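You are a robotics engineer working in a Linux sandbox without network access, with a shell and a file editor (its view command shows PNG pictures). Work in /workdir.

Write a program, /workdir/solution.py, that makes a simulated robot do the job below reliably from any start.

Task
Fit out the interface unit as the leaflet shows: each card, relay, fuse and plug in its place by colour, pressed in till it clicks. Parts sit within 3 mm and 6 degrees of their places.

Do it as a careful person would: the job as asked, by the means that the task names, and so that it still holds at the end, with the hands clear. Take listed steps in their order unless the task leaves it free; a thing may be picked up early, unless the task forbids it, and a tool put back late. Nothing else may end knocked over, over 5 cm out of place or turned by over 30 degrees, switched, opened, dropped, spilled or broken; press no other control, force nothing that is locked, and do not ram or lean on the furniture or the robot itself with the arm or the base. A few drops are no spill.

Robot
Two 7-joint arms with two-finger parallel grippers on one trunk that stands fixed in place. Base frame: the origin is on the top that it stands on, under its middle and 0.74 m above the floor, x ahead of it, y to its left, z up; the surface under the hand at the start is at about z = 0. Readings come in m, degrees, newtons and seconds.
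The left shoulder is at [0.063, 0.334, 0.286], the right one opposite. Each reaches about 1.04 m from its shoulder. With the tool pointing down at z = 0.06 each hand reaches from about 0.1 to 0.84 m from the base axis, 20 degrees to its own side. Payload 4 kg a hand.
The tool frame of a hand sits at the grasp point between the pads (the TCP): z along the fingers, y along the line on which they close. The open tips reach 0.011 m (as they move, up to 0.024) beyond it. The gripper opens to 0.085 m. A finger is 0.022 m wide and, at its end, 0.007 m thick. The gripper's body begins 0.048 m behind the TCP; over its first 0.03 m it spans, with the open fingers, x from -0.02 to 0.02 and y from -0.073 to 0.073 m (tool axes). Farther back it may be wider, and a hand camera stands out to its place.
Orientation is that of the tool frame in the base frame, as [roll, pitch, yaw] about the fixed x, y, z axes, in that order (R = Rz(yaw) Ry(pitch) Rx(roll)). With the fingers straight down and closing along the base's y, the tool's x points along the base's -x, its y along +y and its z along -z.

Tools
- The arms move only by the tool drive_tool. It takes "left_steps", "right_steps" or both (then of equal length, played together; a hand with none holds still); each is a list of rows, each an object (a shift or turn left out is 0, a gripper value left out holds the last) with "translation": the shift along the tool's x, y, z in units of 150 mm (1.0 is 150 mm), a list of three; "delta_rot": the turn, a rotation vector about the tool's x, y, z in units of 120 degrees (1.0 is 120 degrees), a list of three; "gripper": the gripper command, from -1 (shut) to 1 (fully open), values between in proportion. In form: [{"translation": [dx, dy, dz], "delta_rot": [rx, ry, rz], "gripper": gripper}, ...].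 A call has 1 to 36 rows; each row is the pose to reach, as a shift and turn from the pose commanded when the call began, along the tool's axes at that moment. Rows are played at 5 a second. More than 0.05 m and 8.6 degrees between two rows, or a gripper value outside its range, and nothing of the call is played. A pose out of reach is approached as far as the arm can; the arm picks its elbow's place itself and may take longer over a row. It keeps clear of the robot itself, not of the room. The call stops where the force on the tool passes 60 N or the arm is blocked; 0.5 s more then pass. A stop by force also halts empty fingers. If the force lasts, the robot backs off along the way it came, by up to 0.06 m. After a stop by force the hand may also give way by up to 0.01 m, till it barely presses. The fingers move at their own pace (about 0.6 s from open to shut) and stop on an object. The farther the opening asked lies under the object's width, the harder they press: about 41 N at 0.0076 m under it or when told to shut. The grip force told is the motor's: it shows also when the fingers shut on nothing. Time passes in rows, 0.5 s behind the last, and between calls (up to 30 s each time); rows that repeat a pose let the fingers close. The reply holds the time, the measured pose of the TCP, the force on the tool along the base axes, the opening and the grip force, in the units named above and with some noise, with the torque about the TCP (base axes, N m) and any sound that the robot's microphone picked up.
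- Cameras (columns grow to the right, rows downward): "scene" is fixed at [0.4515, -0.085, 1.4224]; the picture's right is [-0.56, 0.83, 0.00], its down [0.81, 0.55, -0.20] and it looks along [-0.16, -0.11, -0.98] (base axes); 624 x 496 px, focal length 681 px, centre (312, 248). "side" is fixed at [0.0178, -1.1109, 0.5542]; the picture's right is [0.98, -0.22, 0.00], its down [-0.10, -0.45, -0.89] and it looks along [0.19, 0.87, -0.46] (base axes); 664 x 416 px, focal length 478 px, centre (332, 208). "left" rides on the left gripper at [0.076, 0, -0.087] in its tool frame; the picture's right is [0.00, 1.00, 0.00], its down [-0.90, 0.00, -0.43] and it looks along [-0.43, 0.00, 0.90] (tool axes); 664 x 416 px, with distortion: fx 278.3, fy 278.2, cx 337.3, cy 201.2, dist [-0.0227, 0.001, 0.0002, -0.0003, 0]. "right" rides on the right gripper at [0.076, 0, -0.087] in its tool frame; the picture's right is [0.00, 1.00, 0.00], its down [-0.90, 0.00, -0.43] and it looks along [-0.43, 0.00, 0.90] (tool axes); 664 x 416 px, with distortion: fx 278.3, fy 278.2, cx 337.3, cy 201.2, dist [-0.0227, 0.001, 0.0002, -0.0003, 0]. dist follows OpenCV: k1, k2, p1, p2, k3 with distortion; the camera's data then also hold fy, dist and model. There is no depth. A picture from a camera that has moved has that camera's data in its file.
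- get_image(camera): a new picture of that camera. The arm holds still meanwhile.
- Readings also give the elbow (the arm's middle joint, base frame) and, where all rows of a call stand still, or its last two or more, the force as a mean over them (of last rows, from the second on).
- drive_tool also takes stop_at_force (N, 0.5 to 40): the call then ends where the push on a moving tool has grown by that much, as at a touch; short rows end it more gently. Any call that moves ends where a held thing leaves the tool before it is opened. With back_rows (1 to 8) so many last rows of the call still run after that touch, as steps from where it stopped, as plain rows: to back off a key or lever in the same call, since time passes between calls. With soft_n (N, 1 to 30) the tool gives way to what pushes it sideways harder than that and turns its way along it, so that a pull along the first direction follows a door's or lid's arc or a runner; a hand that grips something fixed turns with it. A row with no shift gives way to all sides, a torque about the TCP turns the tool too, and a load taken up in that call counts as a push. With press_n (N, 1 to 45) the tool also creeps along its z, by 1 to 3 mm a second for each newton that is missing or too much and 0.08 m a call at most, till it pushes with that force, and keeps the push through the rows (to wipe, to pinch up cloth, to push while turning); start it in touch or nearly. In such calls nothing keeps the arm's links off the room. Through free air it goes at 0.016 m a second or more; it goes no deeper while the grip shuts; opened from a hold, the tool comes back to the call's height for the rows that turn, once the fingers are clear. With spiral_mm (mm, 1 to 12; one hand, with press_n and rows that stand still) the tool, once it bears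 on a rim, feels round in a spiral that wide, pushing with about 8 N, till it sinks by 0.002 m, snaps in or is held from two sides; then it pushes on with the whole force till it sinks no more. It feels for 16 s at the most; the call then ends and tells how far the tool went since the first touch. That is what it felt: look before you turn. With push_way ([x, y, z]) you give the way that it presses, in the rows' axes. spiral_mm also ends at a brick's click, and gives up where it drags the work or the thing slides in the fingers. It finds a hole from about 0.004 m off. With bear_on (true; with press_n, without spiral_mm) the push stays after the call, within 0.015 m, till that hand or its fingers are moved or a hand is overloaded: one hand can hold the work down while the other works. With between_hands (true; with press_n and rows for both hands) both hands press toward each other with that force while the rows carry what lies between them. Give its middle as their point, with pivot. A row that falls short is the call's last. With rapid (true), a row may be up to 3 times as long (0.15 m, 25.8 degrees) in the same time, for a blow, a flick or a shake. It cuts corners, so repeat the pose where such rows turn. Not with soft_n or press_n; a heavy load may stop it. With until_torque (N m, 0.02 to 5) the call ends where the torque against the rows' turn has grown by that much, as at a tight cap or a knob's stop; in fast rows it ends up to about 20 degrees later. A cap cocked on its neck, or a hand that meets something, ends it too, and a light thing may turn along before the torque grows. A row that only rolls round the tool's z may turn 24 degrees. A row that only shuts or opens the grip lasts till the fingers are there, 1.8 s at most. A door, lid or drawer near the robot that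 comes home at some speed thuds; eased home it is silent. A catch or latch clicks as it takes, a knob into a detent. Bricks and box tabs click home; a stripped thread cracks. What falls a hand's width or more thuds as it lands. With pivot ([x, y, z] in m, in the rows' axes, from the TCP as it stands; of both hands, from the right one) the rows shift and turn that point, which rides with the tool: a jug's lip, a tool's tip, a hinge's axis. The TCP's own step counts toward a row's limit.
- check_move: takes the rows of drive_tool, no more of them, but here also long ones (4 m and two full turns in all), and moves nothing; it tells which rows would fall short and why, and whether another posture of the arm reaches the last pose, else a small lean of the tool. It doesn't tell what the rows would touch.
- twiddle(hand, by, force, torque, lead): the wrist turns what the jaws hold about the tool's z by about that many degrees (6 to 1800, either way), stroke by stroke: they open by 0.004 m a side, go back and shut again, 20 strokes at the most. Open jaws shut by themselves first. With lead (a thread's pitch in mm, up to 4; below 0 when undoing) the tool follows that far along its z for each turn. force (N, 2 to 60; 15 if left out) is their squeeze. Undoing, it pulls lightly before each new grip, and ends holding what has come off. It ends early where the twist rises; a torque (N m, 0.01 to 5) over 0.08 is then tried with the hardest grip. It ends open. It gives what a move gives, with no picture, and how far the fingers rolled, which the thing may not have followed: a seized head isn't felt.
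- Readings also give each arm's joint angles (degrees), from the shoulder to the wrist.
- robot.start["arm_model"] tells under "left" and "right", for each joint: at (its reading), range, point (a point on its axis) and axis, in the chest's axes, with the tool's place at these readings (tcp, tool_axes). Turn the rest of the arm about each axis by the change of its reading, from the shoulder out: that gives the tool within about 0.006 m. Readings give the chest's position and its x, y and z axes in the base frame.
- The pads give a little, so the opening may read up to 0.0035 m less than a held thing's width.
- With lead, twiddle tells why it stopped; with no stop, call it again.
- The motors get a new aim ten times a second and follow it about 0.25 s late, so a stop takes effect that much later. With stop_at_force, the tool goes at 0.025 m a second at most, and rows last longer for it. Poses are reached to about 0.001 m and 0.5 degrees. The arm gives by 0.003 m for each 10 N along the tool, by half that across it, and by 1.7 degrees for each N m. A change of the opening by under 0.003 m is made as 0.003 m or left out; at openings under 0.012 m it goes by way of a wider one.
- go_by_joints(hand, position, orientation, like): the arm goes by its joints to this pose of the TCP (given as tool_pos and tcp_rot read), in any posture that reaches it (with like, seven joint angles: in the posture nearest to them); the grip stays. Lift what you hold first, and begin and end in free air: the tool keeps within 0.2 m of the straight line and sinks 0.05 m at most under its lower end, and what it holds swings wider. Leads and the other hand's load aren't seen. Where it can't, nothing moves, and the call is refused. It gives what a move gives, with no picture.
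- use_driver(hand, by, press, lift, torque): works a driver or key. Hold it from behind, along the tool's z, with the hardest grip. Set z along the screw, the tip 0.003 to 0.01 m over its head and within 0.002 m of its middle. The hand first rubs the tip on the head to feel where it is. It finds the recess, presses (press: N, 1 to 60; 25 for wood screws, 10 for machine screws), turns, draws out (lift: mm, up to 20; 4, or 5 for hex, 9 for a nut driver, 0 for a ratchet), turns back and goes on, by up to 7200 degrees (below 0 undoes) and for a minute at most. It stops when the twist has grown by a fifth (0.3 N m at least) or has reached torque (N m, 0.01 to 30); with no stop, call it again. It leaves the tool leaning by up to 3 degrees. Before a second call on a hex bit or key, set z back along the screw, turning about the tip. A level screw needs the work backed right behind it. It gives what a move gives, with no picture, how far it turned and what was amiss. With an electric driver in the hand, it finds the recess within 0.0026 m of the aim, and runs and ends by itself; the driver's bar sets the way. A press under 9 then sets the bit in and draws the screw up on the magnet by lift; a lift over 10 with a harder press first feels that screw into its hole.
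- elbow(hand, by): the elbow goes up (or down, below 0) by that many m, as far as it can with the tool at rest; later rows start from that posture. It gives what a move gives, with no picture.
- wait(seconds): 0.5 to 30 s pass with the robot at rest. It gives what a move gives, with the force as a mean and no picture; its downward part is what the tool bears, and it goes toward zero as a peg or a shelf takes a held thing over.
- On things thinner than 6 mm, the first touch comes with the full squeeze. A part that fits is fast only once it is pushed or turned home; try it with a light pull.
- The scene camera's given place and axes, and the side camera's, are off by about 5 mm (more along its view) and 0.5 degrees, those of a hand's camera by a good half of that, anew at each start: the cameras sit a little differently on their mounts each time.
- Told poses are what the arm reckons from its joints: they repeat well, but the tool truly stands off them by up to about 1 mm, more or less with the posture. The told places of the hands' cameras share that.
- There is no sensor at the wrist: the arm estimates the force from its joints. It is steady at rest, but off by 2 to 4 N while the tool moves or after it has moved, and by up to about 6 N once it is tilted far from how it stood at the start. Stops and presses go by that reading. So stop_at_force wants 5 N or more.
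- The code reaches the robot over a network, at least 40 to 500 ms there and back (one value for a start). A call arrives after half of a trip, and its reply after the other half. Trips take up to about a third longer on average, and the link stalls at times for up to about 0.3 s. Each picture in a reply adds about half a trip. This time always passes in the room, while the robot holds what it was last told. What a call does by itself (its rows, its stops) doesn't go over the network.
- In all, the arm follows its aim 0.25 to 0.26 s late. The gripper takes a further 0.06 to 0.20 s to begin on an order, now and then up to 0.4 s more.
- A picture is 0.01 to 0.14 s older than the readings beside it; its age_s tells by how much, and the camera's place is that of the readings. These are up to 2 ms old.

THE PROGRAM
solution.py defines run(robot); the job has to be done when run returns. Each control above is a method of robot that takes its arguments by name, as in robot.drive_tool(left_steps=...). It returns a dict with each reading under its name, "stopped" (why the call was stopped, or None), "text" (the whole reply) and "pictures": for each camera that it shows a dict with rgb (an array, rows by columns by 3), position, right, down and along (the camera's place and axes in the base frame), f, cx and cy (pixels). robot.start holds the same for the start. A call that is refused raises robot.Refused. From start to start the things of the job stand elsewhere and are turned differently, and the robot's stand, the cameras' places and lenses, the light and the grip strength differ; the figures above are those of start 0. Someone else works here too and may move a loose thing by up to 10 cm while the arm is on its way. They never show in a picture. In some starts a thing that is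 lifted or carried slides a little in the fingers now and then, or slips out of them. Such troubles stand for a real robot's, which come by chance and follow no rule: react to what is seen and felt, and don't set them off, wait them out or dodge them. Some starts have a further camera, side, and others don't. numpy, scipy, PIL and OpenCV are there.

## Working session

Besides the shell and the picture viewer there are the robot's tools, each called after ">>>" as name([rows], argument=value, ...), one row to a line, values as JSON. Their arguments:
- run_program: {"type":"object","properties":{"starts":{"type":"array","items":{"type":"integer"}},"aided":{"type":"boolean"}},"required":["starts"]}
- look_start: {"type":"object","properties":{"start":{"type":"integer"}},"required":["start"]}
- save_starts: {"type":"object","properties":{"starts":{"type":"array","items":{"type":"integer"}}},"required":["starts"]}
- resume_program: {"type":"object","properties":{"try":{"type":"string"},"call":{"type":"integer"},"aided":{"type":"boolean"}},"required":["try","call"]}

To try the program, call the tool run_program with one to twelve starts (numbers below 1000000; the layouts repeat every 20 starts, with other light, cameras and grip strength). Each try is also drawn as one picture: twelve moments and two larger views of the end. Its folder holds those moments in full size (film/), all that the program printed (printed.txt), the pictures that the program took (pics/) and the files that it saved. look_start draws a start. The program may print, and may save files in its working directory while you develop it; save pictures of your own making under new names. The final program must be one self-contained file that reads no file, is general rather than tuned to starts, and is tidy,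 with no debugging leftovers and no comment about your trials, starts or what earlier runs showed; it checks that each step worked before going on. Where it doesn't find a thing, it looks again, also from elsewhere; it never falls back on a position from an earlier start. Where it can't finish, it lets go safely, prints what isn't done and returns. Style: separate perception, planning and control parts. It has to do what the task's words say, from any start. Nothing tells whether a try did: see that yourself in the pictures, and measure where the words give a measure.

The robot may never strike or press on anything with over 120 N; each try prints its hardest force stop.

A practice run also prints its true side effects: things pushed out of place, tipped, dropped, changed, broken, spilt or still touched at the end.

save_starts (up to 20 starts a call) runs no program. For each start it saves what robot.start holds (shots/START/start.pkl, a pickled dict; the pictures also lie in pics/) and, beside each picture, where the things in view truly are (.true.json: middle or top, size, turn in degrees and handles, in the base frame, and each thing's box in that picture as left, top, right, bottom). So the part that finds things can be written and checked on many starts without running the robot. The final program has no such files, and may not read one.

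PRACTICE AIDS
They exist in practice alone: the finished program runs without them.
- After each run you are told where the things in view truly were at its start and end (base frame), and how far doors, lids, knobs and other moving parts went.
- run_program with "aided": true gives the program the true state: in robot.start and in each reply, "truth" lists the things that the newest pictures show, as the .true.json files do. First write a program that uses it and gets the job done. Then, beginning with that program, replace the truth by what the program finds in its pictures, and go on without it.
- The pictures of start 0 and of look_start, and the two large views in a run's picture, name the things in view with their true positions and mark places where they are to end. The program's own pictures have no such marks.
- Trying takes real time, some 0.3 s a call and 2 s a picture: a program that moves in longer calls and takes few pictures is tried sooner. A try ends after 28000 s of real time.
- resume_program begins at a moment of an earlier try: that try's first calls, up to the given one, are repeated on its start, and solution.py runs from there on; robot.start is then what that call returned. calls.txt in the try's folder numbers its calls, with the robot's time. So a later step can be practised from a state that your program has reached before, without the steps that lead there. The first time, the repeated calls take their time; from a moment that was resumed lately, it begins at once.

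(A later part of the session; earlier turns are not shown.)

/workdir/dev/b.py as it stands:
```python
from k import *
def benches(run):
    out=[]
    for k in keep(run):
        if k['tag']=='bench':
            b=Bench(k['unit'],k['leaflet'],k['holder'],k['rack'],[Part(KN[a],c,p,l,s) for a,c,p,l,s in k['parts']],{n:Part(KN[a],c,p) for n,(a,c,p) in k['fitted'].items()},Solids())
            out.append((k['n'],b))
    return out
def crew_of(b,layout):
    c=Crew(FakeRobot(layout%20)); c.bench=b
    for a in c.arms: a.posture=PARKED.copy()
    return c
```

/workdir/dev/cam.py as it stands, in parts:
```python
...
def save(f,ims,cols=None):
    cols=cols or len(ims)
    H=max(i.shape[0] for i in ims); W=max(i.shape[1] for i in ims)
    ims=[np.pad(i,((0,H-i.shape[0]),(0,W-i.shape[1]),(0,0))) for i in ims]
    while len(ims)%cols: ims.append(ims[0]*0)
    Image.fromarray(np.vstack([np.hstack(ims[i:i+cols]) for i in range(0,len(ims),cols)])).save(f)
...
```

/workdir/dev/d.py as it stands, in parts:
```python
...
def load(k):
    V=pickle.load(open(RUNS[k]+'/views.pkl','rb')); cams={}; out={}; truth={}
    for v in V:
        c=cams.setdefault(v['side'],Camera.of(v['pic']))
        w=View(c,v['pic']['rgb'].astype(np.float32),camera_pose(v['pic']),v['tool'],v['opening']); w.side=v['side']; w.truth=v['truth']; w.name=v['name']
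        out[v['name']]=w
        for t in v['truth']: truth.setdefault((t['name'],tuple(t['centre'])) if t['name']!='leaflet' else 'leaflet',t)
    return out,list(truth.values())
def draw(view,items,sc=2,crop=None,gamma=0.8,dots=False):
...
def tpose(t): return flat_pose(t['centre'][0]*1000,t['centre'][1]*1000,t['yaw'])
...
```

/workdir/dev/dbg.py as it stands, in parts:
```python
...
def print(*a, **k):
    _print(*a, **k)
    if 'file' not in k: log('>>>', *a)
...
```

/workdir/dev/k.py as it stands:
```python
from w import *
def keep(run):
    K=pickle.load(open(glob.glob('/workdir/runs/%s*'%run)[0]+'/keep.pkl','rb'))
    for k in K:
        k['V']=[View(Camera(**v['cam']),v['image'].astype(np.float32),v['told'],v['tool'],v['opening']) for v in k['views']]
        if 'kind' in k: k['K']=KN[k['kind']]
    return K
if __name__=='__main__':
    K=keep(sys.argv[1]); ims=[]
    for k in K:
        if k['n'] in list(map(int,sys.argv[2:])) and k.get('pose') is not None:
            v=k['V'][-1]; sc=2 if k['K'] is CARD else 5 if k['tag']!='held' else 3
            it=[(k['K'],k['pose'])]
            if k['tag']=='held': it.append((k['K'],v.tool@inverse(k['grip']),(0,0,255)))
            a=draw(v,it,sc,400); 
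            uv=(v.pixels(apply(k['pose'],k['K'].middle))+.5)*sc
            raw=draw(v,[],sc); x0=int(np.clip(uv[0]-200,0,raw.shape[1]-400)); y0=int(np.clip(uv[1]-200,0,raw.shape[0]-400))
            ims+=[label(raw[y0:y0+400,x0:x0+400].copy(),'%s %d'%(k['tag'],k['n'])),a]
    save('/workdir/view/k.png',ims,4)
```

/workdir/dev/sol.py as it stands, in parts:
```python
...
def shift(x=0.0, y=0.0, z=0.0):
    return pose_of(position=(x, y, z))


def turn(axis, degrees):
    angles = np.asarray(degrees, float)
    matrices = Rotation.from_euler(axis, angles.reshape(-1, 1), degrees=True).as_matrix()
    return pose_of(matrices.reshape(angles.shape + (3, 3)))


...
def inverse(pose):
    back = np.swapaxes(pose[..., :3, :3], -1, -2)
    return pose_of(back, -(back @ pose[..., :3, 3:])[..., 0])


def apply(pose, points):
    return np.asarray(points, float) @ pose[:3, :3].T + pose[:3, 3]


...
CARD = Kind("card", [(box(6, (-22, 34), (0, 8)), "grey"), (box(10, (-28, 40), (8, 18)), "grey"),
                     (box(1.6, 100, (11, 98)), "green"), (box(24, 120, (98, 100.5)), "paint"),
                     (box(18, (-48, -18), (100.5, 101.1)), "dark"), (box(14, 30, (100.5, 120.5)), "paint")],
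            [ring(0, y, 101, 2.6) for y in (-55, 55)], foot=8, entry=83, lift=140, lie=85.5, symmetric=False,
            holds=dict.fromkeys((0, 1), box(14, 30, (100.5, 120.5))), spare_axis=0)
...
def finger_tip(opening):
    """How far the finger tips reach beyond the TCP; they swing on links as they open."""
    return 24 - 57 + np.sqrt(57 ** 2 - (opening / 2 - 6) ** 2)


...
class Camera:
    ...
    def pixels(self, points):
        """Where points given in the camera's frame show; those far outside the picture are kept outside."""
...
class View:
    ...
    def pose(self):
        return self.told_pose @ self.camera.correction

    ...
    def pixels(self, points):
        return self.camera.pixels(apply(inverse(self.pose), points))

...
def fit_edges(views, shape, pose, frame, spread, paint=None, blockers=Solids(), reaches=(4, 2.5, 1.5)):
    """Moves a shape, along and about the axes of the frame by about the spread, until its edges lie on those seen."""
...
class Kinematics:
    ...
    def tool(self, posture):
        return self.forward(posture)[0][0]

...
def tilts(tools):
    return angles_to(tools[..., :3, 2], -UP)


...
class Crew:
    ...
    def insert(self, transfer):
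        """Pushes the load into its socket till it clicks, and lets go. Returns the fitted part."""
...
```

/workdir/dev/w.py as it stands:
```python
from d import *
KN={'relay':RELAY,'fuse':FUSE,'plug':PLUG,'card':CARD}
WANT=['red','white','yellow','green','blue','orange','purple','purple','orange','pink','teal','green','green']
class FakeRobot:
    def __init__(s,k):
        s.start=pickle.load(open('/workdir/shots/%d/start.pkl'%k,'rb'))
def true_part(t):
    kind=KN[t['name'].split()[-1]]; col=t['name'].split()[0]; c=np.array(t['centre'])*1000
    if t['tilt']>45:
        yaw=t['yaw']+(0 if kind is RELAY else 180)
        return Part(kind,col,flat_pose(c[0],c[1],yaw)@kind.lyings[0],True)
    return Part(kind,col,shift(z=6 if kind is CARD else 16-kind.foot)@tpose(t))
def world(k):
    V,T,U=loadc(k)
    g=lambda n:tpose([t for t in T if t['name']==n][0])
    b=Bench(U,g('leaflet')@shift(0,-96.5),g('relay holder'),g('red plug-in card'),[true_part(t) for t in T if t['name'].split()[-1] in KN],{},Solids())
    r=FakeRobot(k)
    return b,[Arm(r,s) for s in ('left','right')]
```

```bash
cd /workdir && grep -vE "refit_unit|SLIDE|locate " runs/031_start113/log.txt | cut -c1-220 | awk '/socket 9/{f=1} f' | grep -v inplace| head -70; echo;  grep -vE "refit_unit|SLIDE|locate " runs/031_start117/log.txt | cut -c1-250 | awk '/socket 0/{f=1} f' | head -24
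```

```text
 436.8 #210 == socket 9 pink fuse loose left STAGED cost 7.0 grip 2.1 w 30 tilt 2/2 cam+0.0 [ 201.1 -267.6] cpu 52
 445.0 #213 refit pink fuse sup 0.56 agr 0.90 seen 1.00 moved [-0.1 -0.2 -0.6 -0.  -0.  -0. ] truth None
 460.5 #223 == socket 9 pink fuse loose left  cost 5.1 grip 4.3 w 30 tilt 47/40 cam-0.6 [280.1 198.5] cpu 53
 468.3 #227 refit pink fuse sup 0.45 agr 0.94 seen 1.00 moved [-0.   0.5  0.1  0.3 -0.  -0. ] truth None
 482.1 #235 held pink fuse sup 0.53 agr 0.73 seen 0.84 moved [ 0.4 -0.8  0.2  0.1  0.1 -0. ] truth None
 482.1 #235  sight [ 0.4 -0.4  0.3]
 486.4 #239   press 18.0  [0.  0.  0.2] F [-1.0, -3.3, -0.5] w 0.0 None the held thing left the tool; the commanded pose is now the measured one
 499.8 #240   press 36.0 3 [  0.2  -9.  -26. ] F [1.0, -4.6, 9.2] w 0.0 None 
 502.3 #241   press 36.0  [ 0.   0.  -0.1] F [-0.5, -4.4, 35.5] w 0.0 None 
 504.9 #242   press 36.0  [0. 0. 0.] F [-0.4, -4.4, 35.7] w 0.0 None 
 507.4 #243   press 45.0  [ 0.  -0.1 -0.1] F [-0.9, -4.8, 46.9] w 0.0 None 
 509.4 #244   move short [ 0.9 -1.5 16.8] ang 0.8 F [-1.4 -3.5 -0.8]
 510.4 #245 >>> Setback: the pink fuse does not click into its socket.
 513.1 #246 >>> Setback: the pink fuse has slipped out of the fingers.
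 562.7 #261 holder -97 ['teal fuse', 'green plug']
 562.7 #261 spots ('pink',) 5
 562.7 #261 spots ('green',) 5 [148 -79  12]
 573.8 #267 identify green plug 2 [148.7 -79.8] ['0.68/0.92', '0.31/0.91', '0.31/0.89'] None
 573.8 #267 spots ('pink',) 7 [280 220  21] [213 505  51] [279 478  51] [210 541  51]
 587.0 #272 identify pink fuse 2 [280.  220.5] ['0.61/1.00', '0.35/0.97', '0.13/0.86'] None
 587.0 #272 SURVEYED missing []
 587.0 #272 >>> Setback: no pink fuse can be reached.
 647.3 #288 holder -97 ['teal fuse', 'green plug']
 647.3 #288 spots ('pink',) 5
 647.3 #288 spots ('green',) 5 [148 -79  12]
 658.9 #294 identify green plug 2 [148.7 -79.8] ['0.66/0.92', '0.39/0.88', '0.28/0.90'] None
 658.9 #294 spots ('pink',) 7 [283 220  21] [279 475  51] [228 460  51] [267 517  51]
 672.4 #299 identify pink fuse 2 [283.  220.5] ['0.55/1.00', '0.34/0.97', '0.15/0.87'] None
 672.4 #299 SURVEYED missing []
 672.4 #299 >>> Setback: no pink fuse can be reached.
 688.6 #301   REFUSED left it found no way there; nothing moved
 738.3 #315 holder -97 ['teal fuse', 'green plug']
 738.3 #315 spots ('pink',) 5
 738.3 #315 spots ('green',) 5 [148 -79  12]
 750.5 #321 identify green plug 2 [148.7 -79.8] ['0.66/0.92', '0.33/0.89', '0.27/0.90'] None
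 750.5 #321 spots ('pink',) 7 [283 220  21] [225 460  51] [270 472  51] [216 499  51]
 765.0 #326 identify pink fuse 2 [283.  220.5] ['0.49/1.00', '0.29/0.96', '0.13/0.86'] None
 775.2 #328 identify pink fuse 3 [283.  220.5] ['0.32/0.96', '0.11/0.86'] None
 775.2 #328 stray pink fuse 3 [283.  220.5  21.9] ['0.53/0.90', '0.53/0.90', '0.23/0.90'] (None, 47)
 775.2 #328 SURVEYED missing []
 775.2 #328 == socket 9 pink fuse STRAY left  cost 3.8 grip 2.6 w 30 tilt 27/20 cam-0.3 [280.1 198.5] cpu 151
 802.2 #332 refit pink fuse sup 0.77 agr 0.88 seen 1.00 moved [ 0.  -0.2 -0.  -0.   0.   0. ] truth None
 818.3 #339 held pink fuse sup 0.47 agr 0.86 seen 0.73 moved [-0.4 -0.2 -0.3  0.   0.   0. ] truth None
 818.3 #339  sight [ 0.5 -0.2  0.5]
 824.2 #343   press 18.0  [ -0.5  -0.4 -11.2] F [-1.7, -1.3, 14.8] w 29.7 snap 
 827.4 #345   move short [-0.8 -0.4  5.6] ang 0.6 F [-2.1 -2.6  1. ]
 828.2 #346 == socket 10 teal fuse  left  cost 0.7 grip 0.3 w 11 tilt 5/5 cam-0.1 [280.2 158.5] cpu 153
 835.9 #349 refit teal fuse sup 0.74 agr 0.95 seen 0.93 moved [ 0.6 -0.4 -0.  -0.2 -0.6  0.4] truth None
 841.7 #353    drive_tool heard None stopped in row 6 (left hand): the held thing left the tool; the commanded pose is now the measured one
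 841.7 #353   move short [-0.6  0.6  0.1] ang 0.1 F [-1.7 -0.7  2.5]
 842.5 #354 >>> Setback: the teal fuse has slipped out of the fingers.
 892.3 #371 holder -97 ['green plug']
 892.3 #371 spots ('teal',) 5
 892.3 #371 spots ('green',) 5 [148 -79  12]
 903.4 #377 identify green plug 2 [148.7 -79.8] ['0.64/0.92', '0.33/0.89', '0.27/0.90'] None
 903.4 #377 spots ('teal',) 7 [331 -73  27]
 909.5 #380 identify teal fuse 2 [331.7 -73.4] ['0.12/0.24', '0.09/0.24', '0.13/0.10'] None
 915.2 #382 identify teal fuse 3 [331.7 -73.4] ['0.05/0.40', '0.00/0.00', '0.00/0.00'] None
 915.2 #382 stray teal fuse 3 [331.7 -73.4  27.8] ['0.41/0.64', '0.30/0.81', '0.17/0.81'] (None, 179)
 931.8 #387 identify teal fuse 4 [331.7 -73.4] ['0.14/0.25', '0.08/0.40', '0.09/0.21'] None
 931.8 #387 stray teal fuse 4 [331.7 -73.4  27.8] ['0.46/0.61', '0.27/0.77', '0.19/0.75'] (None, 179)
 931.8 #387 SURVEYED missing []
 931.8 #387 == socket 10 teal fuse STRAY left STAGED cost 9.2 grip 5.1 w 30 tilt 45/48 cam+0.7 [459.9 273. ] cpu 194
 957.3 #393 refit teal fuse sup 0.65 agr 0.68 seen 1.00 moved [-0.1 -0.6 -0.   0.   0.1 -0.1] truth None
 979.4 #403 == socket 10 teal fuse loose left  cost 5.4 grip 4.3 w 30 tilt 47/40 cam-0.6 [280.2 158.5] cpu 198
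1001.8 #409 refit teal fuse sup 0.56 agr 0.94 seen 1.00 moved [-0.   0.8  0.7  0.3 -0.   0. ] truth None
1017.2 #418 held teal fuse sup 0.52 agr 0.74 seen 0.78 moved [ 1.1 -0.5  1.4  0.  -0.  -0. ] truth None
1017.2 #418  sight [-0.3  0.4  0.4]
1023.0 #422   press 18.0  [ -0.4  -0.8 -12.4] F [-3.4, -4.3, 16.3] w 30.0 snap 
1026.2 #424   move short [-0.4 -1.5  5.8] ang 0.6 F [-1.4 -3.6  1.1]

 176.4 #58 == socket 0 red card  right  cost 1.5 grip 1.2 w 30 tilt 10/10 cam+0.2 [320.1 160.5] cpu 31
 193.8 #64 refit red card sup 0.63 agr 0.96 seen 0.84 moved [-0.6 -2.2 -0.   0.  -0.   0.1] truth None
 206.6 #70 held red card sup 0.47 agr 0.62 seen 0.74 moved [ 0.  -0.6  0.1  0.1  0.4  0. ] truth None
 206.6 #70  sight [-0.7 -0.7 -0.1]
 211.5 #73    drive_tool heard None stopped in row 4 (right hand): the force on the tool changed by as much as was asked; the commanded pose now lies on the row's line, as far 
 211.5 #73   move short [  0.2  -0.6 -73.3] ang 0.6 F [ 0.4 -1.1  1.4]
 212.9 #74    drive_tool heard None stopped in row 3 (right hand): the force on the tool changed by as much as was asked; the commanded pose now lies on the row's line, as far 
 212.9 #74   move short [ -0.2   0.6 -72.8] ang 0.3 F [ 1.  -1.3 -1.2]
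 215.7 #75   press 18.0  [-0.5  1.1  0.4] F [-2.6, -4.1, 17.7] w 30.0 None 
 223.8 #76   press 36.0 3 [-1.9  0.1 -5.3] F [1.7, -1.6, -0.9] w 30.0 None : it sank and bears again, or is held from two sides; the commanded pose is now 
 241.2 #77   press 36.0 3 [-0.7 -1.1 -0.7] F [1.7, 2.7, 4.9] w 30.5 None 
 249.6 #78   press 45.0 5 [ -0.7  -5.5 -72.4] F [2.8, 1.2, 15.4] w 30.5 None 
 252.4 #79   press 45.0  [ 0.6  1.4 -3.7] F [-0.4, -5.2, 44.5] w 30.0 None 
 255.7 #80   move short [ 0.8  2.8 29.1] ang 1.7 F [ 0.4 -0.5 -2.3]
 257.1 #81 >>> Setback: the red card does not click into its socket.
 266.3 #83    drive_tool heard None stopped in row 27 (right hand): the force on the tool changed by as much as was asked; the commanded pose now lies on the row's line, as far
 266.3 #83   move short [ -0.3   0.  -20. ] ang 0.1 F [ 1.2 -1.2  0.2]
 267.8 #84    drive_tool heard None stopped in row 3 (right hand): the force on the tool changed by as much as was asked; the commanded pose now lies on the row's line, as far 
 267.8 #84   move short [ -0.4   0.1 -20. ] ang 0.1 F [ 0.3 -1.1  0.9]
 275.8 #85   press 12 3 [  2.3   3.7 -26.5] F [0.3, 0.2, 0.0] w 30.0 None : it sank and bears again, or is held from two sides; the commanded pose is now 
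 332.8 #103 rack -114 [('yellow', -114), ('blue', -114), ('green', -114), ('white', -114)]
 340.3 #106 holder -89 ['purple relay', 'purple relay', 'orange relay', 'green plug']
 340.3 #106 spots ('green', 'red') 5 [ 132 -213   12] [148 368  12]
 348.5 #110 identify red card 2 [ 132.2 -213.9] [] []
```

```bash
cd /workdir && grep -vE "refit_unit|SLIDE|locate " runs/031_start117/log.txt | cut -c1-250 | awk '/#106/{f=1} f' | head -40; python3 dev/k.py 031_start117 64 70
```

```text
 340.3 #106 holder -89 ['purple relay', 'purple relay', 'orange relay', 'green plug']
 340.3 #106 spots ('green', 'red') 5 [ 132 -213   12] [148 368  12]
 348.5 #110 identify red card 2 [ 132.2 -213.9] [] []
 356.1 #113 identify red card 3 [ 132.2 -213.9] [] []
 356.1 #113 stray red card 3 [ 132.2 -213.9   12. ] ['0.27/0.62', '0.11/0.31', '0.08/0.33'] (None, 121)
 378.5 #118 identify red card 4 [ 132.2 -213.9] [] []
 378.5 #118 stray red card 4 [ 132.2 -213.9   12. ] ['0.15/0.30', '0.07/0.40', '0.06/0.37'] (None, 137)
 415.1 #127 identify red card 2 [148.5 368.1] [] []
 428.7 #133 identify red card 3 [148.5 368.1] [] []
 428.7 #133 stray red card 3 [148.5 368.1  12. ] ['0.27/0.67', '0.15/0.63', '0.12/0.75'] (None, 35)
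 445.8 #136 identify red card 4 [148.5 368.1] [] []
 445.8 #136 stray red card 4 [148.5 368.1  12. ] [] []
 445.8 #136 spots ('orange',) 13 [ 408 -307   12] [ 372 -307   12]
 460.6 #142 identify orange relay 2 [ 408.  -307.5] ['0.64/0.97', '0.34/0.97', '0.20/0.86'] None
 460.6 #142 spots ('pink',) 15 [ 269 -373   12]
 467.2 #144 identify pink fuse 2 [ 269.9 -373.2] [] []
 485.0 #149 identify pink fuse 3 [ 269.9 -373.2] ['0.51/0.69'] None
 485.0 #149 spots ('teal',) 17 [ 147 -315   12] [ 147 -279   12]
 493.4 #152 identify teal fuse 2 [ 147.  -315.9] ['0.48/0.87', '0.39/0.70', '0.19/0.78'] None
 497.9 #154 identify teal fuse 3 [ 147.  -315.9] ['0.52/0.82', '0.38/0.71', '0.16/0.74'] None
 497.9 #154 spots ('green',) 19 [ 132 -210   12] [ 132 -174   12]
 505.5 #157 identify green plug 2 [ 132.3 -210.9] ['0.51/0.84', '0.35/0.82', '0.19/0.82'] None
 505.5 #157 spots ('green', 'red') 20 [211 337  51] [247 322  51] [301 214  12] [334 199  12]
 517.8 #162 identify red card 2 [211.5 338. ] ['0.56/0.93', '0.56/0.93'] None
 525.2 #165 identify red card 3 [211.5 338. ] [] []
 525.2 #165 stray red card 3 [211.5 338.   51.8] ['0.66/0.73', '0.18/0.65', '0.18/0.63'] (None, 0)
 525.2 #165 SURVEYED missing []
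 525.2 #165 == socket 0 red card STRAY right  cost 2.1 grip 1.7 w 30 tilt 25/25 cam+0.4 [320.1 160.5] cpu 112
 541.9 #168 refit red card sup 0.67 agr 0.97 seen 0.80 moved [-0.1 -4.2 -0.   0.1 -0.   0.2] truth None
 555.8 #174 held red card sup 0.54 agr 0.74 seen 0.58 moved [-0.1  0.   0.1 -0.1 -0.3  0.1] truth None
 555.8 #174  sight [-0.3 -0.6 -0. ]
 566.0 #178   press 18.0  [ 0.  -0.2 -4.6] F [-0.9, -6.9, 17.2] w 30.0 None 
 568.8 #179   press 36.0  [-0.3  0.2 -2.1] F [-3.8, -13.1, 34.1] w 30.0 None 
 571.6 #180   press 36.0  [ 1.4  0.4 -7. ] F [-3.0, -12.3, 35.5] w 30.0 snap 
 575.4 #182   move short [ 0.8  0.  22.3] ang 0.7 F [ 1.6 -0.7 -2.2]
 576.6 #183 == socket 1 white card  right  cost 1.2 grip 1.0 w 30 tilt 1/0 cam-0.0 [320.  135.1] cpu 114
 583.1 #186 refit white card sup 0.61 agr 0.76 seen 0.82 moved [ 0.1 -1.5 -0.   0.1  0.1  0.3] truth None
 596.9 #193 held white card sup 0.65 agr 0.62 seen 0.81 moved [-0.1 -0.7  1.3  0.1  1.1  0.3] truth None
 596.9 #193  sight [-1.  -0.7 -0.1]
 607.3 #197   press 18.0  [-0.1  0.4 -4.6] F [-3.5, -3.8, 17.0] w 30.0 None 
```

View /workdir/view/k.png

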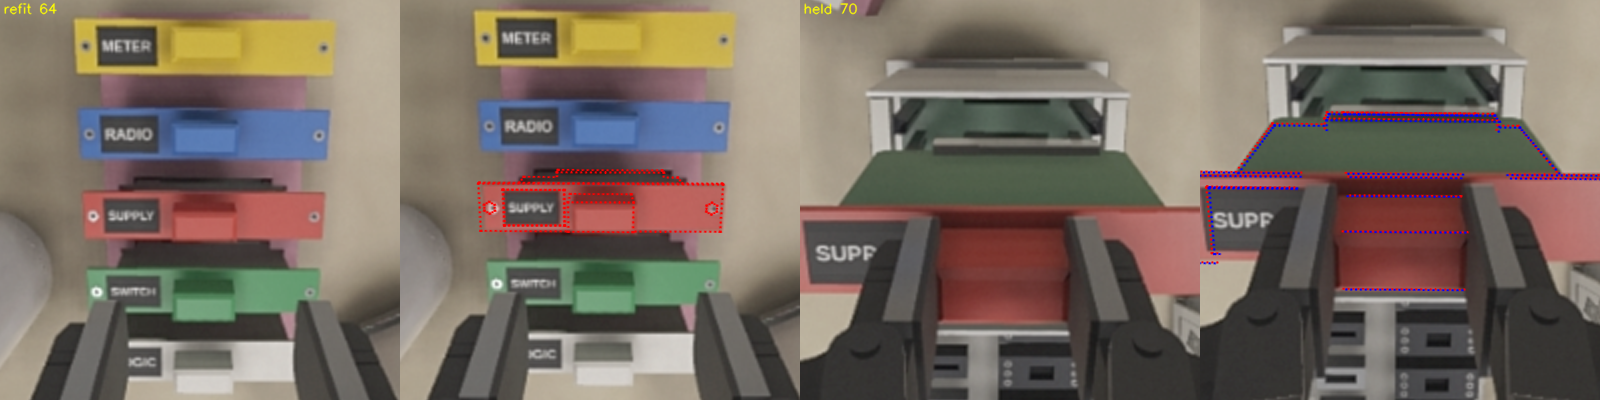

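```bash
cd /workdir && cp solution.py /tmp/sol_keep.py && cat > solution.py <<'E'
import numpy as np, pickle
def run(robot):
    out={}
    for c in ('right','scene','left'):
        try:
            r=robot.get_image(camera=c)
            for t in r.get('truth',[]):
                if 'red' in t['name'] : print(c,t)
        except Exception as e: print(c,e)
    print({k:v for k,v in r.items() if k.startswith('right')})
E
grep -n "calibrate" runs/031_start117/log.txt; ls runs/031_start117/pics | head -50 | tr '\n' ' '
```

```text
6:  30.2 #11 calibrate [320.1  18.4] -90.14 misfit 0.22 [-2.9  0.6 -0.8  0.   0.3 -0.1] [ 97.4 100.  104.3]
10:  61.3 #20 calibrate [319.8  17.7] -90.13 misfit 0.27 [-4.2 -0.4  2.5 -0.1  0.2 -0. ] [ 97.  100.  105.8]
000_left.json 000_left.png 000_right.json 000_right.png 000_scene.json 000_scene.png 000_side.json 000_side.png 006_right.json 006_right.png 009_right.json 009_right.png 012_right.json 012_right.png 015_right.json 015_right.png 021_left.json 021_left.png 025_left.json 025_left.png 028_left.json 028_left.png 035_right.json 035_right.png 039_right.json 039_right.png 044_right.json 044_right.png 047_right.json 047_right.png 050_right.json 050_right.png 054_right.json 054_right.png 056_right.json 056_right.png 059_right.json 059_right.png 063_right.json 063_right.png 066_right.json 066_right.png 068_right.json 068_right.png 071_right.json 071_right.png 074_right.json 074_right.png 079_right.json 079_right.png 
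```

>>> resume_program(try="031_start117", call=74, aided=true)

```text
start 117: the program ran to its end; ended at 214 s after 3 calls; force stops 0; side effects: if red is still touched; picture: runs/032_start117/film.png
truly, at the start (base frame, m): red plug-in card middle [0.225, 0.327, 0.067], turned -114.0 degrees; white plug-in card middle [0.192, 0.254, 0.067], turned -114.0 degrees; yellow plug-in card middle [0.258, 0.4, 0.067], turned -114.0 degrees; green plug-in card middle [0.209, 0.291, 0.067], turned -114.0 degrees; blue plug-in card middle [0.241, 0.364, 0.067], turned -114.0 degrees; orange relay middle [0.329, -0.27, 0.03], turned -88.0 degrees; purple relay middle [0.326, -0.178, 0.03], turned -88.0 degrees; purple relay middle [0.327, -0.224, 0.03], turned -88.0 degrees; orange relay middle [0.404, -0.298, 0.011], turned -65.0 degrees; pink fuse middle [0.279, -0.378, 0.005], turned 10.0 degrees; teal fuse middle [0.145, -0.313, 0.005], turned 103.0 degrees; green terminal plug middle [0.132, -0.211, 0.008], turned 125.0 degrees; green terminal plug middle [0.265, -0.271, 0.022], turned -88.0 degrees; leaflet middle [0.571, -0.199, 0.133], turned -85.0 degrees; relay holder middle [0.296, -0.247, 0.008], turned -88.0 degrees; card holder middle [0.226, 0.329, 0.02], turned -114.0 degrees
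truly, at the end (base frame, m): red plug-in card middle [0.321, 0.162, 0.161], turned -90.0 degrees; white plug-in card middle [0.192, 0.254, 0.067], turned -114.0 degrees; yellow plug-in card middle [0.258, 0.4, 0.067], turned -114.0 degrees; green plug-in card middle [0.209, 0.291, 0.067], turned -114.0 degrees; blue plug-in card middle [0.241, 0.364, 0.067], turned -114.0 degrees; orange relay middle [0.329, -0.27, 0.03], turned -88.0 degrees; purple relay middle [0.326, -0.178, 0.03], turned -88.0 degrees; purple relay middle [0.327, -0.224, 0.03], turned -88.0 degrees; orange relay middle [0.404, -0.298, 0.011], turned -65.0 degrees; pink fuse middle [0.279, -0.378, 0.005], turned 10.0 degrees; teal fuse middle [0.145, -0.313, 0.005], turned 103.0 degrees; green terminal plug middle [0.132, -0.211, 0.008], turned 125.0 degrees; green terminal plug middle [0.265, -0.271, 0.022], turned -88.0 degrees; card holder middle [0.226, 0.329, 0.02], turned -114.0 degrees
right {'name': 'red plug-in card', 'centre': [0.321, 0.162, 0.161], 'size': [0.024, 0.12, 0.121], 'yaw': -90.0, 'tilt': 2, 'foot_top_z': [0.099, 0.223]}
scene {'name': 'red plug-in card', 'centre': [0.321, 0.162, 0.161], 'size': [0.024, 0.12, 0.121], 'yaw': -90.0, 'tilt': 2, 'foot_top_z': [0.099, 0.223]}
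left {'name': 'red plug-in card', 'centre': [0.321, 0.162, 0.161], 'size': [0.024, 0.12, 0.121], 'yaw': -90.0, 'tilt': 2, 'foot_top_z': [0.099, 0.223]}
{}
```

```bash
cd /workdir && cp /tmp/sol_keep.py solution.py; ls runs/032_start117/pics | tail -8; cat > /tmp/a.py <<'E'
import sys; sys.path.insert(0,'/workdir/dev')
from b import *
K=keep('031_start117'); h=[k for k in K if k['tag']=='held'][0]; v=h['V'][0]
print('tool',v.tool,'\nfit',h['pose'],'\nexp',v.tool@inverse(h['grip']),'\nsource',h['source'])
a=draw(v,[(CARD,h['pose'])],5); r=draw(v,[],5)
import glob
f=sorted(glob.glob('/workdir/runs/032_start117/pics/*right.png'))[-1]
im=cv2.resize(cv2.imread(f)[...,::-1],None,fx=2.4,fy=2.4,interpolation=cv2.INTER_CUBIC)
uv=((v.pixels(apply(h['pose'],(0,0,10)))+.5)*5).astype(int)
c=lambda x:np.ascontiguousarray(x[max(uv[1]-200,0):max(uv[1]-200,0)+450,uv[0]-790:uv[0]+800])
save('/workdir/view/k.png',[c(a),np.ascontiguousarray(im[50:500,:1590])],1)
E
python3 /tmp/a.py
```

```text
100_right.json
100_right.png
101_scene.json
101_scene.png
102_left.json
102_left.png
tool [[  0.01   1.    -0.   320.4 ]
 [  0.99  -0.01   0.17 160.8 ]
 [  0.17  -0.    -0.99 286.7 ]
 [  0.     0.     0.     1.  ]] 
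fit [[ -0.01   1.     0.01 319.11]
 [ -1.    -0.01  -0.   160.57]
 [ -0.    -0.01   1.   156.38]
 [  0.     0.     0.     1.  ]] 
exp [[ -0.01   1.     0.   319.94]
 [ -1.    -0.01   0.   159.76]
 [  0.    -0.     1.   156.52]
 [  0.     0.     0.     1.  ]] 
source [[ -0.41   0.91  -0.01 222.84]
 [ -0.91  -0.41  -0.   328.49]
 [ -0.01   0.01   1.     5.89]
 [  0.     0.     0.     1.  ]]
```

View /workdir/view/k.png

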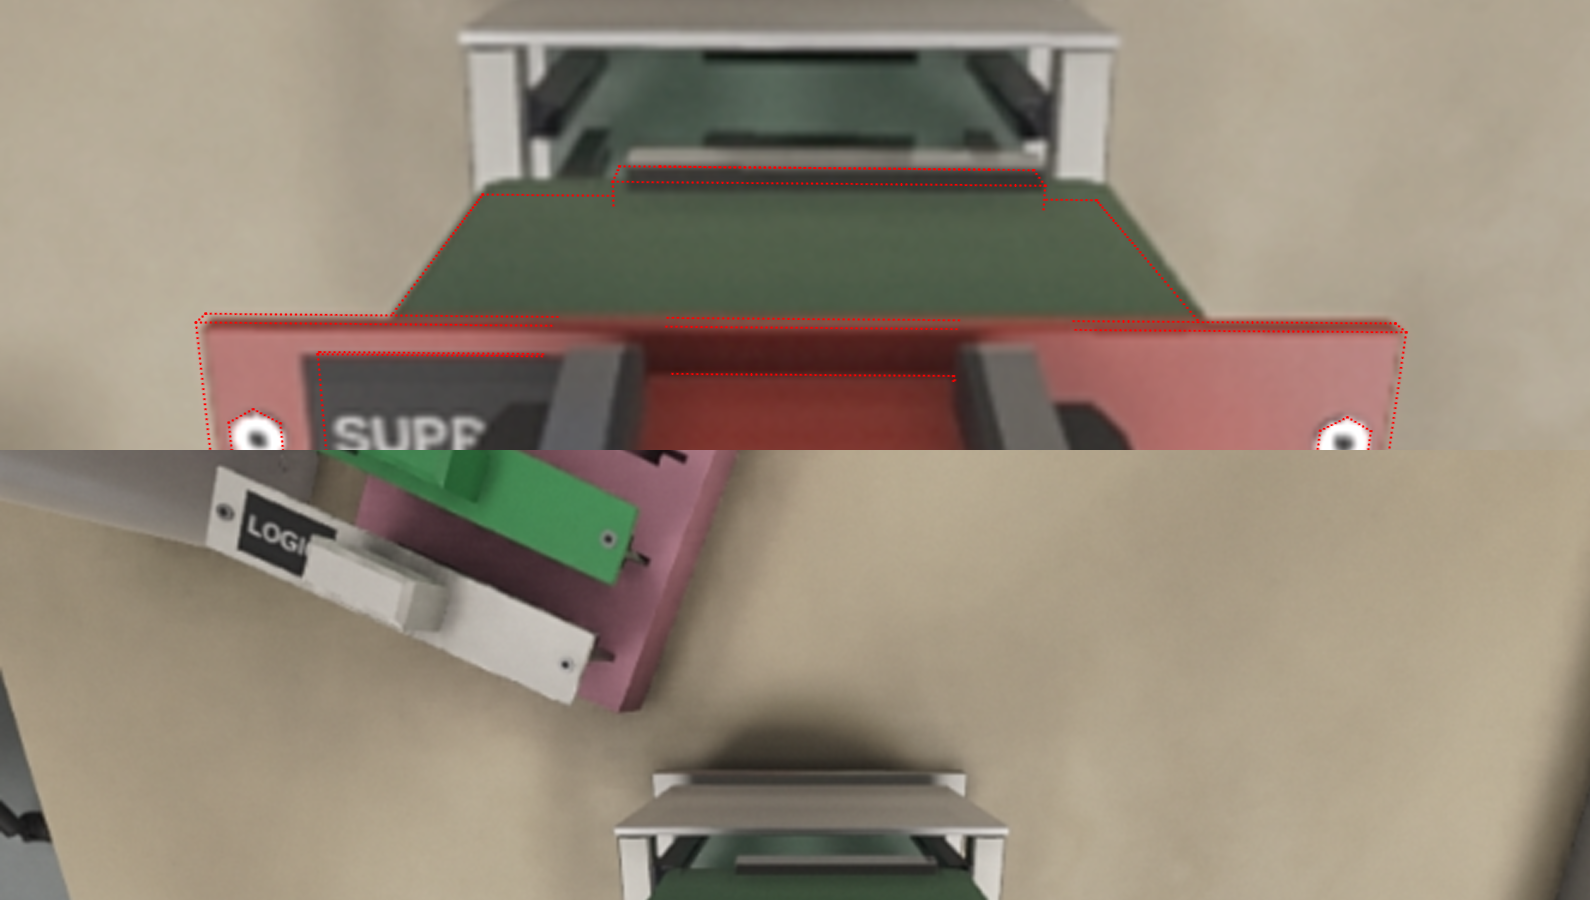

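```bash
cd /workdir && cat > /tmp/a.py <<'E'
import sys; sys.path.insert(0,'/workdir/dev')
from b import *
import os
H=[]
for d in sorted(glob.glob('/workdir/runs/03[01]_*')):
    for k in keep(os.path.basename(d)):
        if k['tag']=='held': k['run']=os.path.basename(d); del k['views']; k['V'][0].image=k['V'][0].image.astype(np.uint8); H.append(k)
pickle.dump([{a:b for a,b in k.items() if a!='K'} for k in H],open('/workdir/dev/held.pkl','wb'))
for k in H:
    if k['K'] is not CARD: continue
    v=k['V'][0]; pose=v.tool@inverse(k['grip']); pads=v.tool@shift(z=finger_tip(v.opening)-10)
    F=[]
    for a in np.arange(-4,4.1,1):
        f=fit_edges([v],CARD,pads@turn('y',a)@inverse(pads)@k['pose'],pads,(0.5,0.5,0.5,0.3,0.5,0.3),paint=k['colour'],reaches=(2.5,2,1.5))
        F.append(f)
    b=max(F,key=lambda f:f.support)
    print(k['run'],k['n'],k['colour'][:3],'tilt%3d cam%+.1f'%(tilts(v.tool),v.tool[2,0]),' '.join('%2d'%(100*f.support) for f in F),'low',(inverse(k['pose'])@b.pose@shift(z=11))[:3,3]-(0,0,11),'lean %.1f'%np.degrees(b.pose[2,0]))
    v.likenesses.clear()
E
python3 /tmp/a.py
```

```text
030_start101 61 red tilt  4 cam+0.1 22 47 49 52 51 56 59 50 49 low [-2.49  0.16 -0.22] lean -0.8
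030_start101 78 whi tilt  0 cam+0.0 49 53 53 70 71 71 50 51 37 low [ 0.05  0.03 -0.43] lean -0.8
030_start101 95 yel tilt 20 cam+0.3 40 43 47 59 72 61 60 48 37 low [ 0.08 -0.04 -0.21] lean 0.4
030_start101 112 gre tilt  0 cam+0.0 44 47 47 62 63 62 48 40 41 low [ 0.3   0.3  -0.28] lean 0.7
030_start101 131 blu tilt  9 cam+0.2 37 44 51 52 70 59 59 47 35 low [ 0.08 -0.21 -0.21] lean 0.4
030_start102 66 red tilt 14 cam+0.3 24 40 41 46 52 68 48 46 45 low [-1.89  0.93 -0.31] lean -1.0
030_start102 83 whi tilt  5 cam+0.1 36 51 51 51 63 63 52 52 39 low [ 0.01  0.05 -0.01] lean -0.0
030_start102 100 yel tilt 25 cam+0.4 44 57 66 71 69 62 60 43 33 low [ 1.09 -0.05  0.05] lean 0.3
030_start102 119 gre tilt  5 cam+0.1 50 50 53 61 61 61 46 44 43 low [ 0.08  0.13 -0.08] lean 0.2
030_start102 138 blu tilt 19 cam+0.3 38 51 51 57 62 62 50 51 41 low [-1.14 -0.45 -0.42] lean -0.3
030_start103 88 red tilt  0 cam+0.0 36 47 47 57 58 59 45 40 25 low [-0.04  0.14  0.04] lean 0.1
030_start103 106 whi tilt  0 cam+0.0 36 36 28 42 42 33 36 36 28 low [-0.53  1.04 -0.31] lean -0.3
030_start103 123 yel tilt  0 cam+0.0 34 42 42 54 55 55 43 43 41 low [ 0.01 -0.01 -0.23] lean -0.4
030_start103 141 gre tilt  0 cam+0.0 35 43 45 50 52 53 36 37 37 low [ 0.    0.18 -0.69] lean -0.4
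030_start103 159 blu tilt  0 cam-0.0 33 47 47 58 59 59 41 42 41 low [-0.15  0.   -0.05] lean -0.5
030_start104 80 red tilt  0 cam+0.0 45 50 50 62 63 64 44 41 42 low [ 0.06  0.03 -0.56] lean -0.6
030_start104 98 whi tilt  0 cam-0.0 41 51 50 50 60 59 49 48 44 low [ 0.04 -0.56 -0.36] lean -0.6
030_start104 116 yel tilt  0 cam-0.0 47 50 51 68 69 70 49 50 44 low [ 0.11 -0.03 -0.64] lean -0.3
030_start104 133 gre tilt  0 cam+0.0 43 51 51 58 57 58 47 47 44 low [ 0.    0.02 -0.22] lean -0.2
030_start104 206 blu tilt  0 cam-0.0 34 44 50 49 44 40 33 31 26 low [-2.53 -0.53 -0.31] lean -1.9
030_start105 62 red tilt  0 cam+0.0 41 53 50 64 70 69 43 44 32 low [-0.32 -0.31 -0.35] lean -0.7
030_start105 78 whi tilt  0 cam-0.0 44 49 55 66 66 53 55 47 43 low [-0.86  0.13 -0.23] lean -1.4
030_start105 96 yel tilt  0 cam+0.0 54 54 51 54 56 47 46 36 29 low [-0.17  0.1   0.02] lean -0.3
030_start105 112 gre tilt  0 cam+0.0 42 50 48 49 49 44 42 37 32 low [-6.34  0.22 -0.22] lean -3.7
030_start105 129 blu tilt  0 cam-0.0 48 59 52 54 59 50 44 39 33 low [-5.16 -0.05 -0.1 ] lean -3.8
030_start106 127 red tilt 35 cam+0.6 39 52 62 69 69 67 61 48 36 low [ 0.86 -0.06 -0.12] lean 0.3
030_start106 145 whi tilt 20 cam+0.3 36 39 36 46 54 53 49 37 33 low [-0.36  0.05 -0.18] lean -0.5
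030_start106 165 yel tilt  0 cam+0.0 40 48 48 59 60 61 48 48 44 low [ 0.15  0.3  -0.56] lean -0.4
030_start106 182 gre tilt  0 cam+0.0 44 52 52 62 63 63 50 50 47 low [-0.17  0.   -0.52] lean -0.9
030_start106 200 blu tilt  0 cam+0.0 45 52 52 62 62 63 49 50 43 low [-0.02  0.07 -0.68] lean -0.7
030_start107 73 red tilt  0 cam+0.0 40 52 52 57 57 58 48 44 45 low [-0.    0.04 -0.1 ] lean 0.2
030_start107 90 whi tilt  0 cam-0.0 40 50 50 67 67 68 48 46 47 low [ 0.01 -0.22 -0.3 ] lean -0.1
030_start107 106 yel tilt  0 cam+0.0 36 49 49 49 59 59 47 43 43 low [ 0.08  0.22 -0.51] lean -0.4
030_start107 122 gre tilt  0 cam+0.0 41 52 52 59 60 60 46 46 42 low [ 0.03 -0.05 -0.22] lean -0.4
030_start107 139 blu tilt  0 cam-0.0 40 51 51 59 59 47 49 48 41 low [ 0.04  0.12 -0.06] lean 0.5
030_start108 91 red tilt  0 cam-0.0 43 50 50 66 67 66 47 47 40 low [-0.06 -0.1  -0.  ] lean 0.1
030_start108 109 whi tilt  0 cam+0.0 39 47 47 64 64 64 51 52 41 low [-0.08  0.15 -0.17] lean -0.7
030_start108 127 yel tilt  0 cam+0.0 38 47 47 61 62 63 44 30 30 low [-0.04 -0.12 -0.32] lean -0.7
030_start108 144 gre tilt  0 cam+0.0 46 50 50 56 56 56 44 44 40 low [-0.02  0.   -0.06] lean -0.1
030_start108 160 blu tilt  0 cam-0.0 40 39 51 51 64 65 54 46 47 low [-1.46 -0.32 -0.31] lean -0.9
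031_start109 67 red tilt  0 cam+0.0 33 46 45 66 67 67 46 47 41 low [-0.15  0.36 -0.09] lean -0.4
031_start109 85 whi tilt  0 cam+0.0 39 47 48 59 60 42 44 40 31 low [-1.15  0.77 -0.57] lean -1.0
031_start109 103 yel tilt  0 cam+0.0 40 47 46 62 63 61 45 46 31 low [-0.53  0.11 -0.32] lean -0.7
031_start109 121 gre tilt  0 cam+0.0 53 52 69 68 57 54 44 41 33 low [-2.81 -0.13  0.01] lean -1.7
031_start109 139 blu tilt  0 cam+0.0 44 53 56 54 58 48 46 36 34 low [-0.13  0.11  0.05] lean -0.7
031_start110 78 red tilt  0 cam+0.0 36 50 50 52 62 62 42 42 33 low [-0.32  0.03 -0.47] lean -1.0
031_start110 95 whi tilt  0 cam+0.0 48 56 55 64 64 64 47 40 35 low [-0.33 -0.19  0.11] lean -1.0
031_start110 114 yel tilt  0 cam-0.0 57 57 48 45 49 43 37 30 35 low [-6.16  0.05  0.29] lean -4.0
031_start110 131 gre tilt  0 cam+0.0 51 56 59 60 47 47 43 38 39 low [-2.15  0.09 -0.07] lean -1.4
031_start110 150 blu tilt  0 cam+0.0 48 57 52 55 55 42 42 33 26 low [-5.52 -0.01 -0.09] lean -3.7
031_start111 75 red tilt  0 cam+0.0 37 48 48 59 59 59 47 45 44 low [ 0.04 -0.2  -0.12] lean -0.0
031_start111 93 whi tilt  0 cam+0.0 37 53 52 60 60 61 47 45 46 low [ 0.04  0.22 -0.37] lean -0.3
031_start111 111 yel tilt  0 cam-0.0 42 46 47 63 64 64 49 45 46 low [ 0.04 -0.13 -0.39] lean -0.2
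031_start111 129 gre tilt  0 cam-0.0 48 55 46 52 57 56 40 40 35 low [-0.26  0.02 -0.17] lean -0.6
031_start111 147 blu tilt  0 cam+0.0 44 53 52 46 52 53 45 45 39 low [-0.09 -0.02 -0.19] lean -0.7
031_start112 62 red tilt  0 cam+0.0 44 53 52 65 66 67 47 47 38 low [ 0.08  0.13 -0.45] lean -0.0
031_start112 83 whi tilt  5 cam+0.1 32 33 50 50 61 51 51 48 49 low [-0.17  0.04  0.19] lean -0.9
031_start112 100 yel tilt 30 cam+0.5 55 54 49 50 51 55 61 61 38 low [-3.4   0.11  0.31] lean -2.5
031_start112 119 gre tilt  9 cam+0.2 27 34 34 43 43 50 49 43 38 low [-2.92  0.49  0.5 ] lean -1.1
031_start112 138 blu tilt 19 cam+0.3 29 40 44 43 48 51 46 47 38 low [-1.69  0.18  0.33] lean -0.7
031_start113 64 red tilt  0 cam-0.0 32 42 42 53 54 54 39 40 35 low [-0.07  0.02 -0.59] lean -0.4
031_start113 82 whi tilt  0 cam-0.0 44 46 45 59 59 59 44 44 44 low [ 0.07 -0.13 -0.18] lean 0.1
031_start113 101 yel tilt  0 cam+0.0 29 43 43 61 62 62 47 47 41 low [ 0.02 -0.04 -0.11] lean -0.1
031_start113 119 gre tilt  0 cam+0.0 29 42 42 55 56 56 36 37 32 low [ 0.21  0.   -0.71] lean -0.0
031_start113 138 blu tilt  0 cam+0.0 35 46 46 49 49 49 42 43 43 low [ 0.06 -0.07 -0.07] lean 0.1
031_start115 70 red tilt 10 cam+0.2 39 39 47 47 62 50 50 34 24 low [-0.17  0.38  0.38] lean -1.0
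031_start115 88 whi tilt  0 cam+0.0 38 48 48 66 67 68 45 45 42 low [ 0.05 -0.15 -0.57] lean -0.7
031_start115 109 yel tilt  0 cam+0.0 39 50 50 61 61 61 48 49 42 low [-0.04 -0.13  0.04] lean -0.3
031_start115 127 gre tilt  0 cam+0.0 42 49 43 42 50 50 34 30 26 low [-0.17 -0.07 -0.21] lean -0.5
031_start115 144 blu tilt  0 cam+0.0 52 49 50 46 41 40 30 25 27 low [-8.02  0.13  0.07] lean -4.2
031_start116 75 red tilt  0 cam-0.0 45 53 53 53 54 54 43 43 44 low [-0.17  0.29  0.04] lean -0.4
031_start116 93 whi tilt  0 cam-0.0 38 50 50 61 62 62 47 47 46 low [-0.06 -0.37 -0.14] lean -0.3
031_start116 110 yel tilt  0 cam-0.0 38 46 46 57 58 58 43 40 40 low [-0.08  0.01 -0.02] lean -0.2
031_start116 128 gre tilt  0 cam-0.0 38 45 45 58 59 59 39 40 32 low [ 0.03  0.28 -0.48] lean -0.5
031_start116 145 blu tilt  0 cam+0.0 33 49 50 66 66 66 49 49 23 low [-0.08  0.06  0.14] lean -0.3
031_start117 70 red tilt  9 cam+0.2 32 45 45 48 48 64 64 52 54 low [-2.97  0.82 -0.02] lean -2.0
031_start117 174 red tilt 24 cam+0.4 51 52 59 69 69 60 41 37 32 low [ 1.12 -0.29 -0.56] lean 1.0
031_start117 193 whi tilt  0 cam+0.0 45 50 51 69 70 70 46 49 41 low [-0.28 -0.12 -0.42] lean -1.6
031_start117 211 yel tilt 19 cam+0.3 52 54 54 51 67 67 58 58 43 low [-1.7  -0.03 -0.02] lean -1.4
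031_start117 229 gre tilt  0 cam+0.0 35 47 46 47 49 49 45 45 39 low [-0.27  0.02 -0.14] lean -0.5
031_start117 246 blu tilt 15 cam+0.3 38 39 44 47 55 54 48 49 42 low [-0.33 -0.09 -0.05] lean -0.5
031_start118 77 red tilt 15 cam-0.3 31 34 34 51 52 52 45 43 39 low [-0.1  -0.36 -0.1 ] lean -0.6
031_start118 98 whi tilt 10 cam+0.2 40 44 48 48 62 51 51 43 40 low [-0.11  0.11 -0.1 ] lean -1.0
031_start118 119 yel tilt  4 cam-0.1 36 49 48 60 60 62 43 47 42 low [ 0.18 -0.08 -0.79] lean -0.5
031_start118 139 gre tilt 14 cam+0.3 45 44 43 45 54 54 48 41 35 low [-0.46 -0.02 -0.31] lean -0.5
031_start118 157 blu tilt 30 cam+0.5 35 25 49 48 53 58 58 55 25 low [-2.8  -0.33 -0.32] lean -2.0
```

```bash
cd /workdir && cat > /tmp/a.py <<'E'
import sys; sys.path.insert(0,'/workdir/dev')
from b import *
import os,json
O=[]
for k in range(20):
    T={}
    for f in glob.glob('/workdir/shots/%d/pics/*.true.json'%k):
        J=json.load(open(f)); J=J if isinstance(J,list) else J.get('things',J)
        for t in J: T[t['name']]=t
    C=[t for n,t in T.items() if 'plug-in' in n]
    if 'card holder' in T:
        R=tpose(T['card holder']); o=[apply(inverse(R),np.array(t['centre'])*1000) for t in C]
        print(k,[t.get('tilt') for t in C],np.array([(p[0]+20)%40-20 for p in o]),np.array([p[1] for p in o]),[t['size'][0] for t in C][:2])
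for d in sorted(glob.glob('/workdir/runs/030_*'))[:4]:
    for k in keep(os.path.basename(d)):
        if k['tag'] in('refit','held') and k['K'] is CARD:
            t=[t for t in k['truth'] if t['name'].startswith(k['colour']+' plug-in')]
            print(k['tag'],k['n'],'fit lean %.1f %.1f'%(np.degrees(k['pose'][2,0]),np.degrees(k['pose'][2,1])),t and t[0].get('tilt'),end=' | ' if k['tag']=='refit' else '\n')
E
python3 /tmp/a.py
```

```text
1 [2, 2, 2, 2, 2] [2.24 1.86 1.71 2.05 1.52] [-0.06 -0.45 -0.1  -0.25 -0.29] [0.024, 0.024]
2 [2, 2, 2, 2, 2] [1.99 1.39 1.49 2.19 1.79] [0.21 0.51 0.8  0.41 0.01] [0.024, 0.024]
3 [2, 2, 2, 2, 2] [2.   2.22 1.84 2.11 1.88] [-0.14  0.27  0.45  0.06 -0.34] [0.024, 0.024]
4 [2, 2, 2, 2, 2] [1.37 1.63 1.97 1.33 1.41] [ 0.34 -0.05  0.22  0.83 -0.15] [0.024, 0.024]
5 [2, 2, 2, 2, 2] [2.   1.1  1.85 2.05 1.9 ] [-0.1  -0.24 -0.91 -0.2  -1.01] [0.024, 0.024]
6 [2, 2, 2, 2, 2] [0.95 1.6  1.57 1.43 0.78] [ 0.33 -0.46  0.49 -0.54  0.25] [0.024, 0.024]
9 [2, 2, 2, 2, 2] [2.23 1.54 1.61 2.15 1.92] [ 0.14  0.15 -0.4  -0.51 -0.13] [0.024, 0.024]
10 [2, 2, 2, 2, 2] [0.92 1.15 0.69 1.23 1.  ] [-0.39 -0.77 -0.01 -0.12  0.26] [0.024, 0.024]
11 [2, 2, 2, 2, 2] [1.99 1.39 1.69 2.19 1.88] [ 0.17 -0.91  0.18 -0.32 -0.32] [0.024, 0.024]
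12 [2, 2, 2, 2, 2] [1.99 2.49 2.59 2.19 1.79] [ 0.21 -0.38 -0.09  0.41  0.01] [0.024, 0.024]
13 [2, 2, 2, 2, 2] [2.2  1.61 1.84 1.76 1.4 ] [ 0.37  0.15  0.89 -0.22  0.3 ] [0.024, 0.024]
14 [2, 2, 2, 2, 2] [0.96 1.61 1.55 1.76 1.4 ] [ 0.29 -0.15  0.07  0.22 -0.3 ] [0.024, 0.024]
15 [2, 2, 2, 2, 2] [1.38 1.54 2.07 1.88 1.73] [-0.29 -0.7   0.66 -0.23  0.18] [0.024, 0.024]
17 [2, 2, 2, 2, 2] [2.23 2.34 2.12 1.63 1.92] [-0.1  -0.56  0.36 -0.07 -0.53] [0.024, 0.024]
18 [2, 2, 2, 2, 2] [2.   2.1  1.85 2.05 1.9 ] [0.1  0.3  0.91 0.2  1.01] [0.024, 0.024]
19 [2, 2, 2, 2, 2] [2.23 1.83 1.77 1.87 2.26] [-0.21  0.75 -0.64  0.96 -0.  ] [0.024, 0.024]
refit 55 fit lean -0.7 0.6 2 | held 61 fit lean 0.7 0.3 2
refit 71 fit lean -1.0 -0.5 2 | held 78 fit lean -0.6 0.2 1
refit 89 fit lean -2.1 0.7 2 | held 95 fit lean 0.4 -0.1 1
refit 106 fit lean -2.6 -0.3 2 | held 112 fit lean 0.6 0.2 1
refit 124 fit lean -2.2 1.1 2 | held 131 fit lean 0.4 -0.3 1
refit 60 fit lean -0.9 -0.5 2 | held 66 fit lean 0.2 -0.1 1
refit 77 fit lean -1.8 -0.9 2 | held 83 fit lean -0.0 0.1 1
refit 93 fit lean -1.3 0.4 2 | held 100 fit lean -0.3 -0.1 1
refit 113 fit lean -1.9 -0.0 2 | held 119 fit lean 0.2 0.1 0
refit 131 fit lean -1.9 0.1 2 | held 138 fit lean 0.4 -0.2 0
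refit 82 fit lean -1.2 0.1 2 | held 88 fit lean 0.3 0.1 0
refit 99 fit lean -1.8 0.3 2 | held 106 fit lean -0.1 0.2 2
refit 117 fit lean -1.3 0.6 2 | held 123 fit lean -0.4 0.0 1
refit 134 fit lean -1.7 -0.4 2 | held 141 fit lean -0.1 0.4 1
refit 152 fit lean -0.9 0.2 2 | held 159 fit lean -0.2 0.1 1
refit 74 fit lean -1.4 0.2 2 | held 80 fit lean -0.4 -0.0 1
refit 91 fit lean -1.1 0.6 2 | held 98 fit lean -0.5 -0.1 1
refit 109 fit lean -1.7 0.1 2 | held 116 fit lean -0.1 -0.1 1
refit 126 fit lean -1.7 0.3 2 | held 133 fit lean -0.1 -0.1 1
refit 199 fit lean -1.2 -0.7 2 | held 206 fit lean -0.4 0.1 1
```

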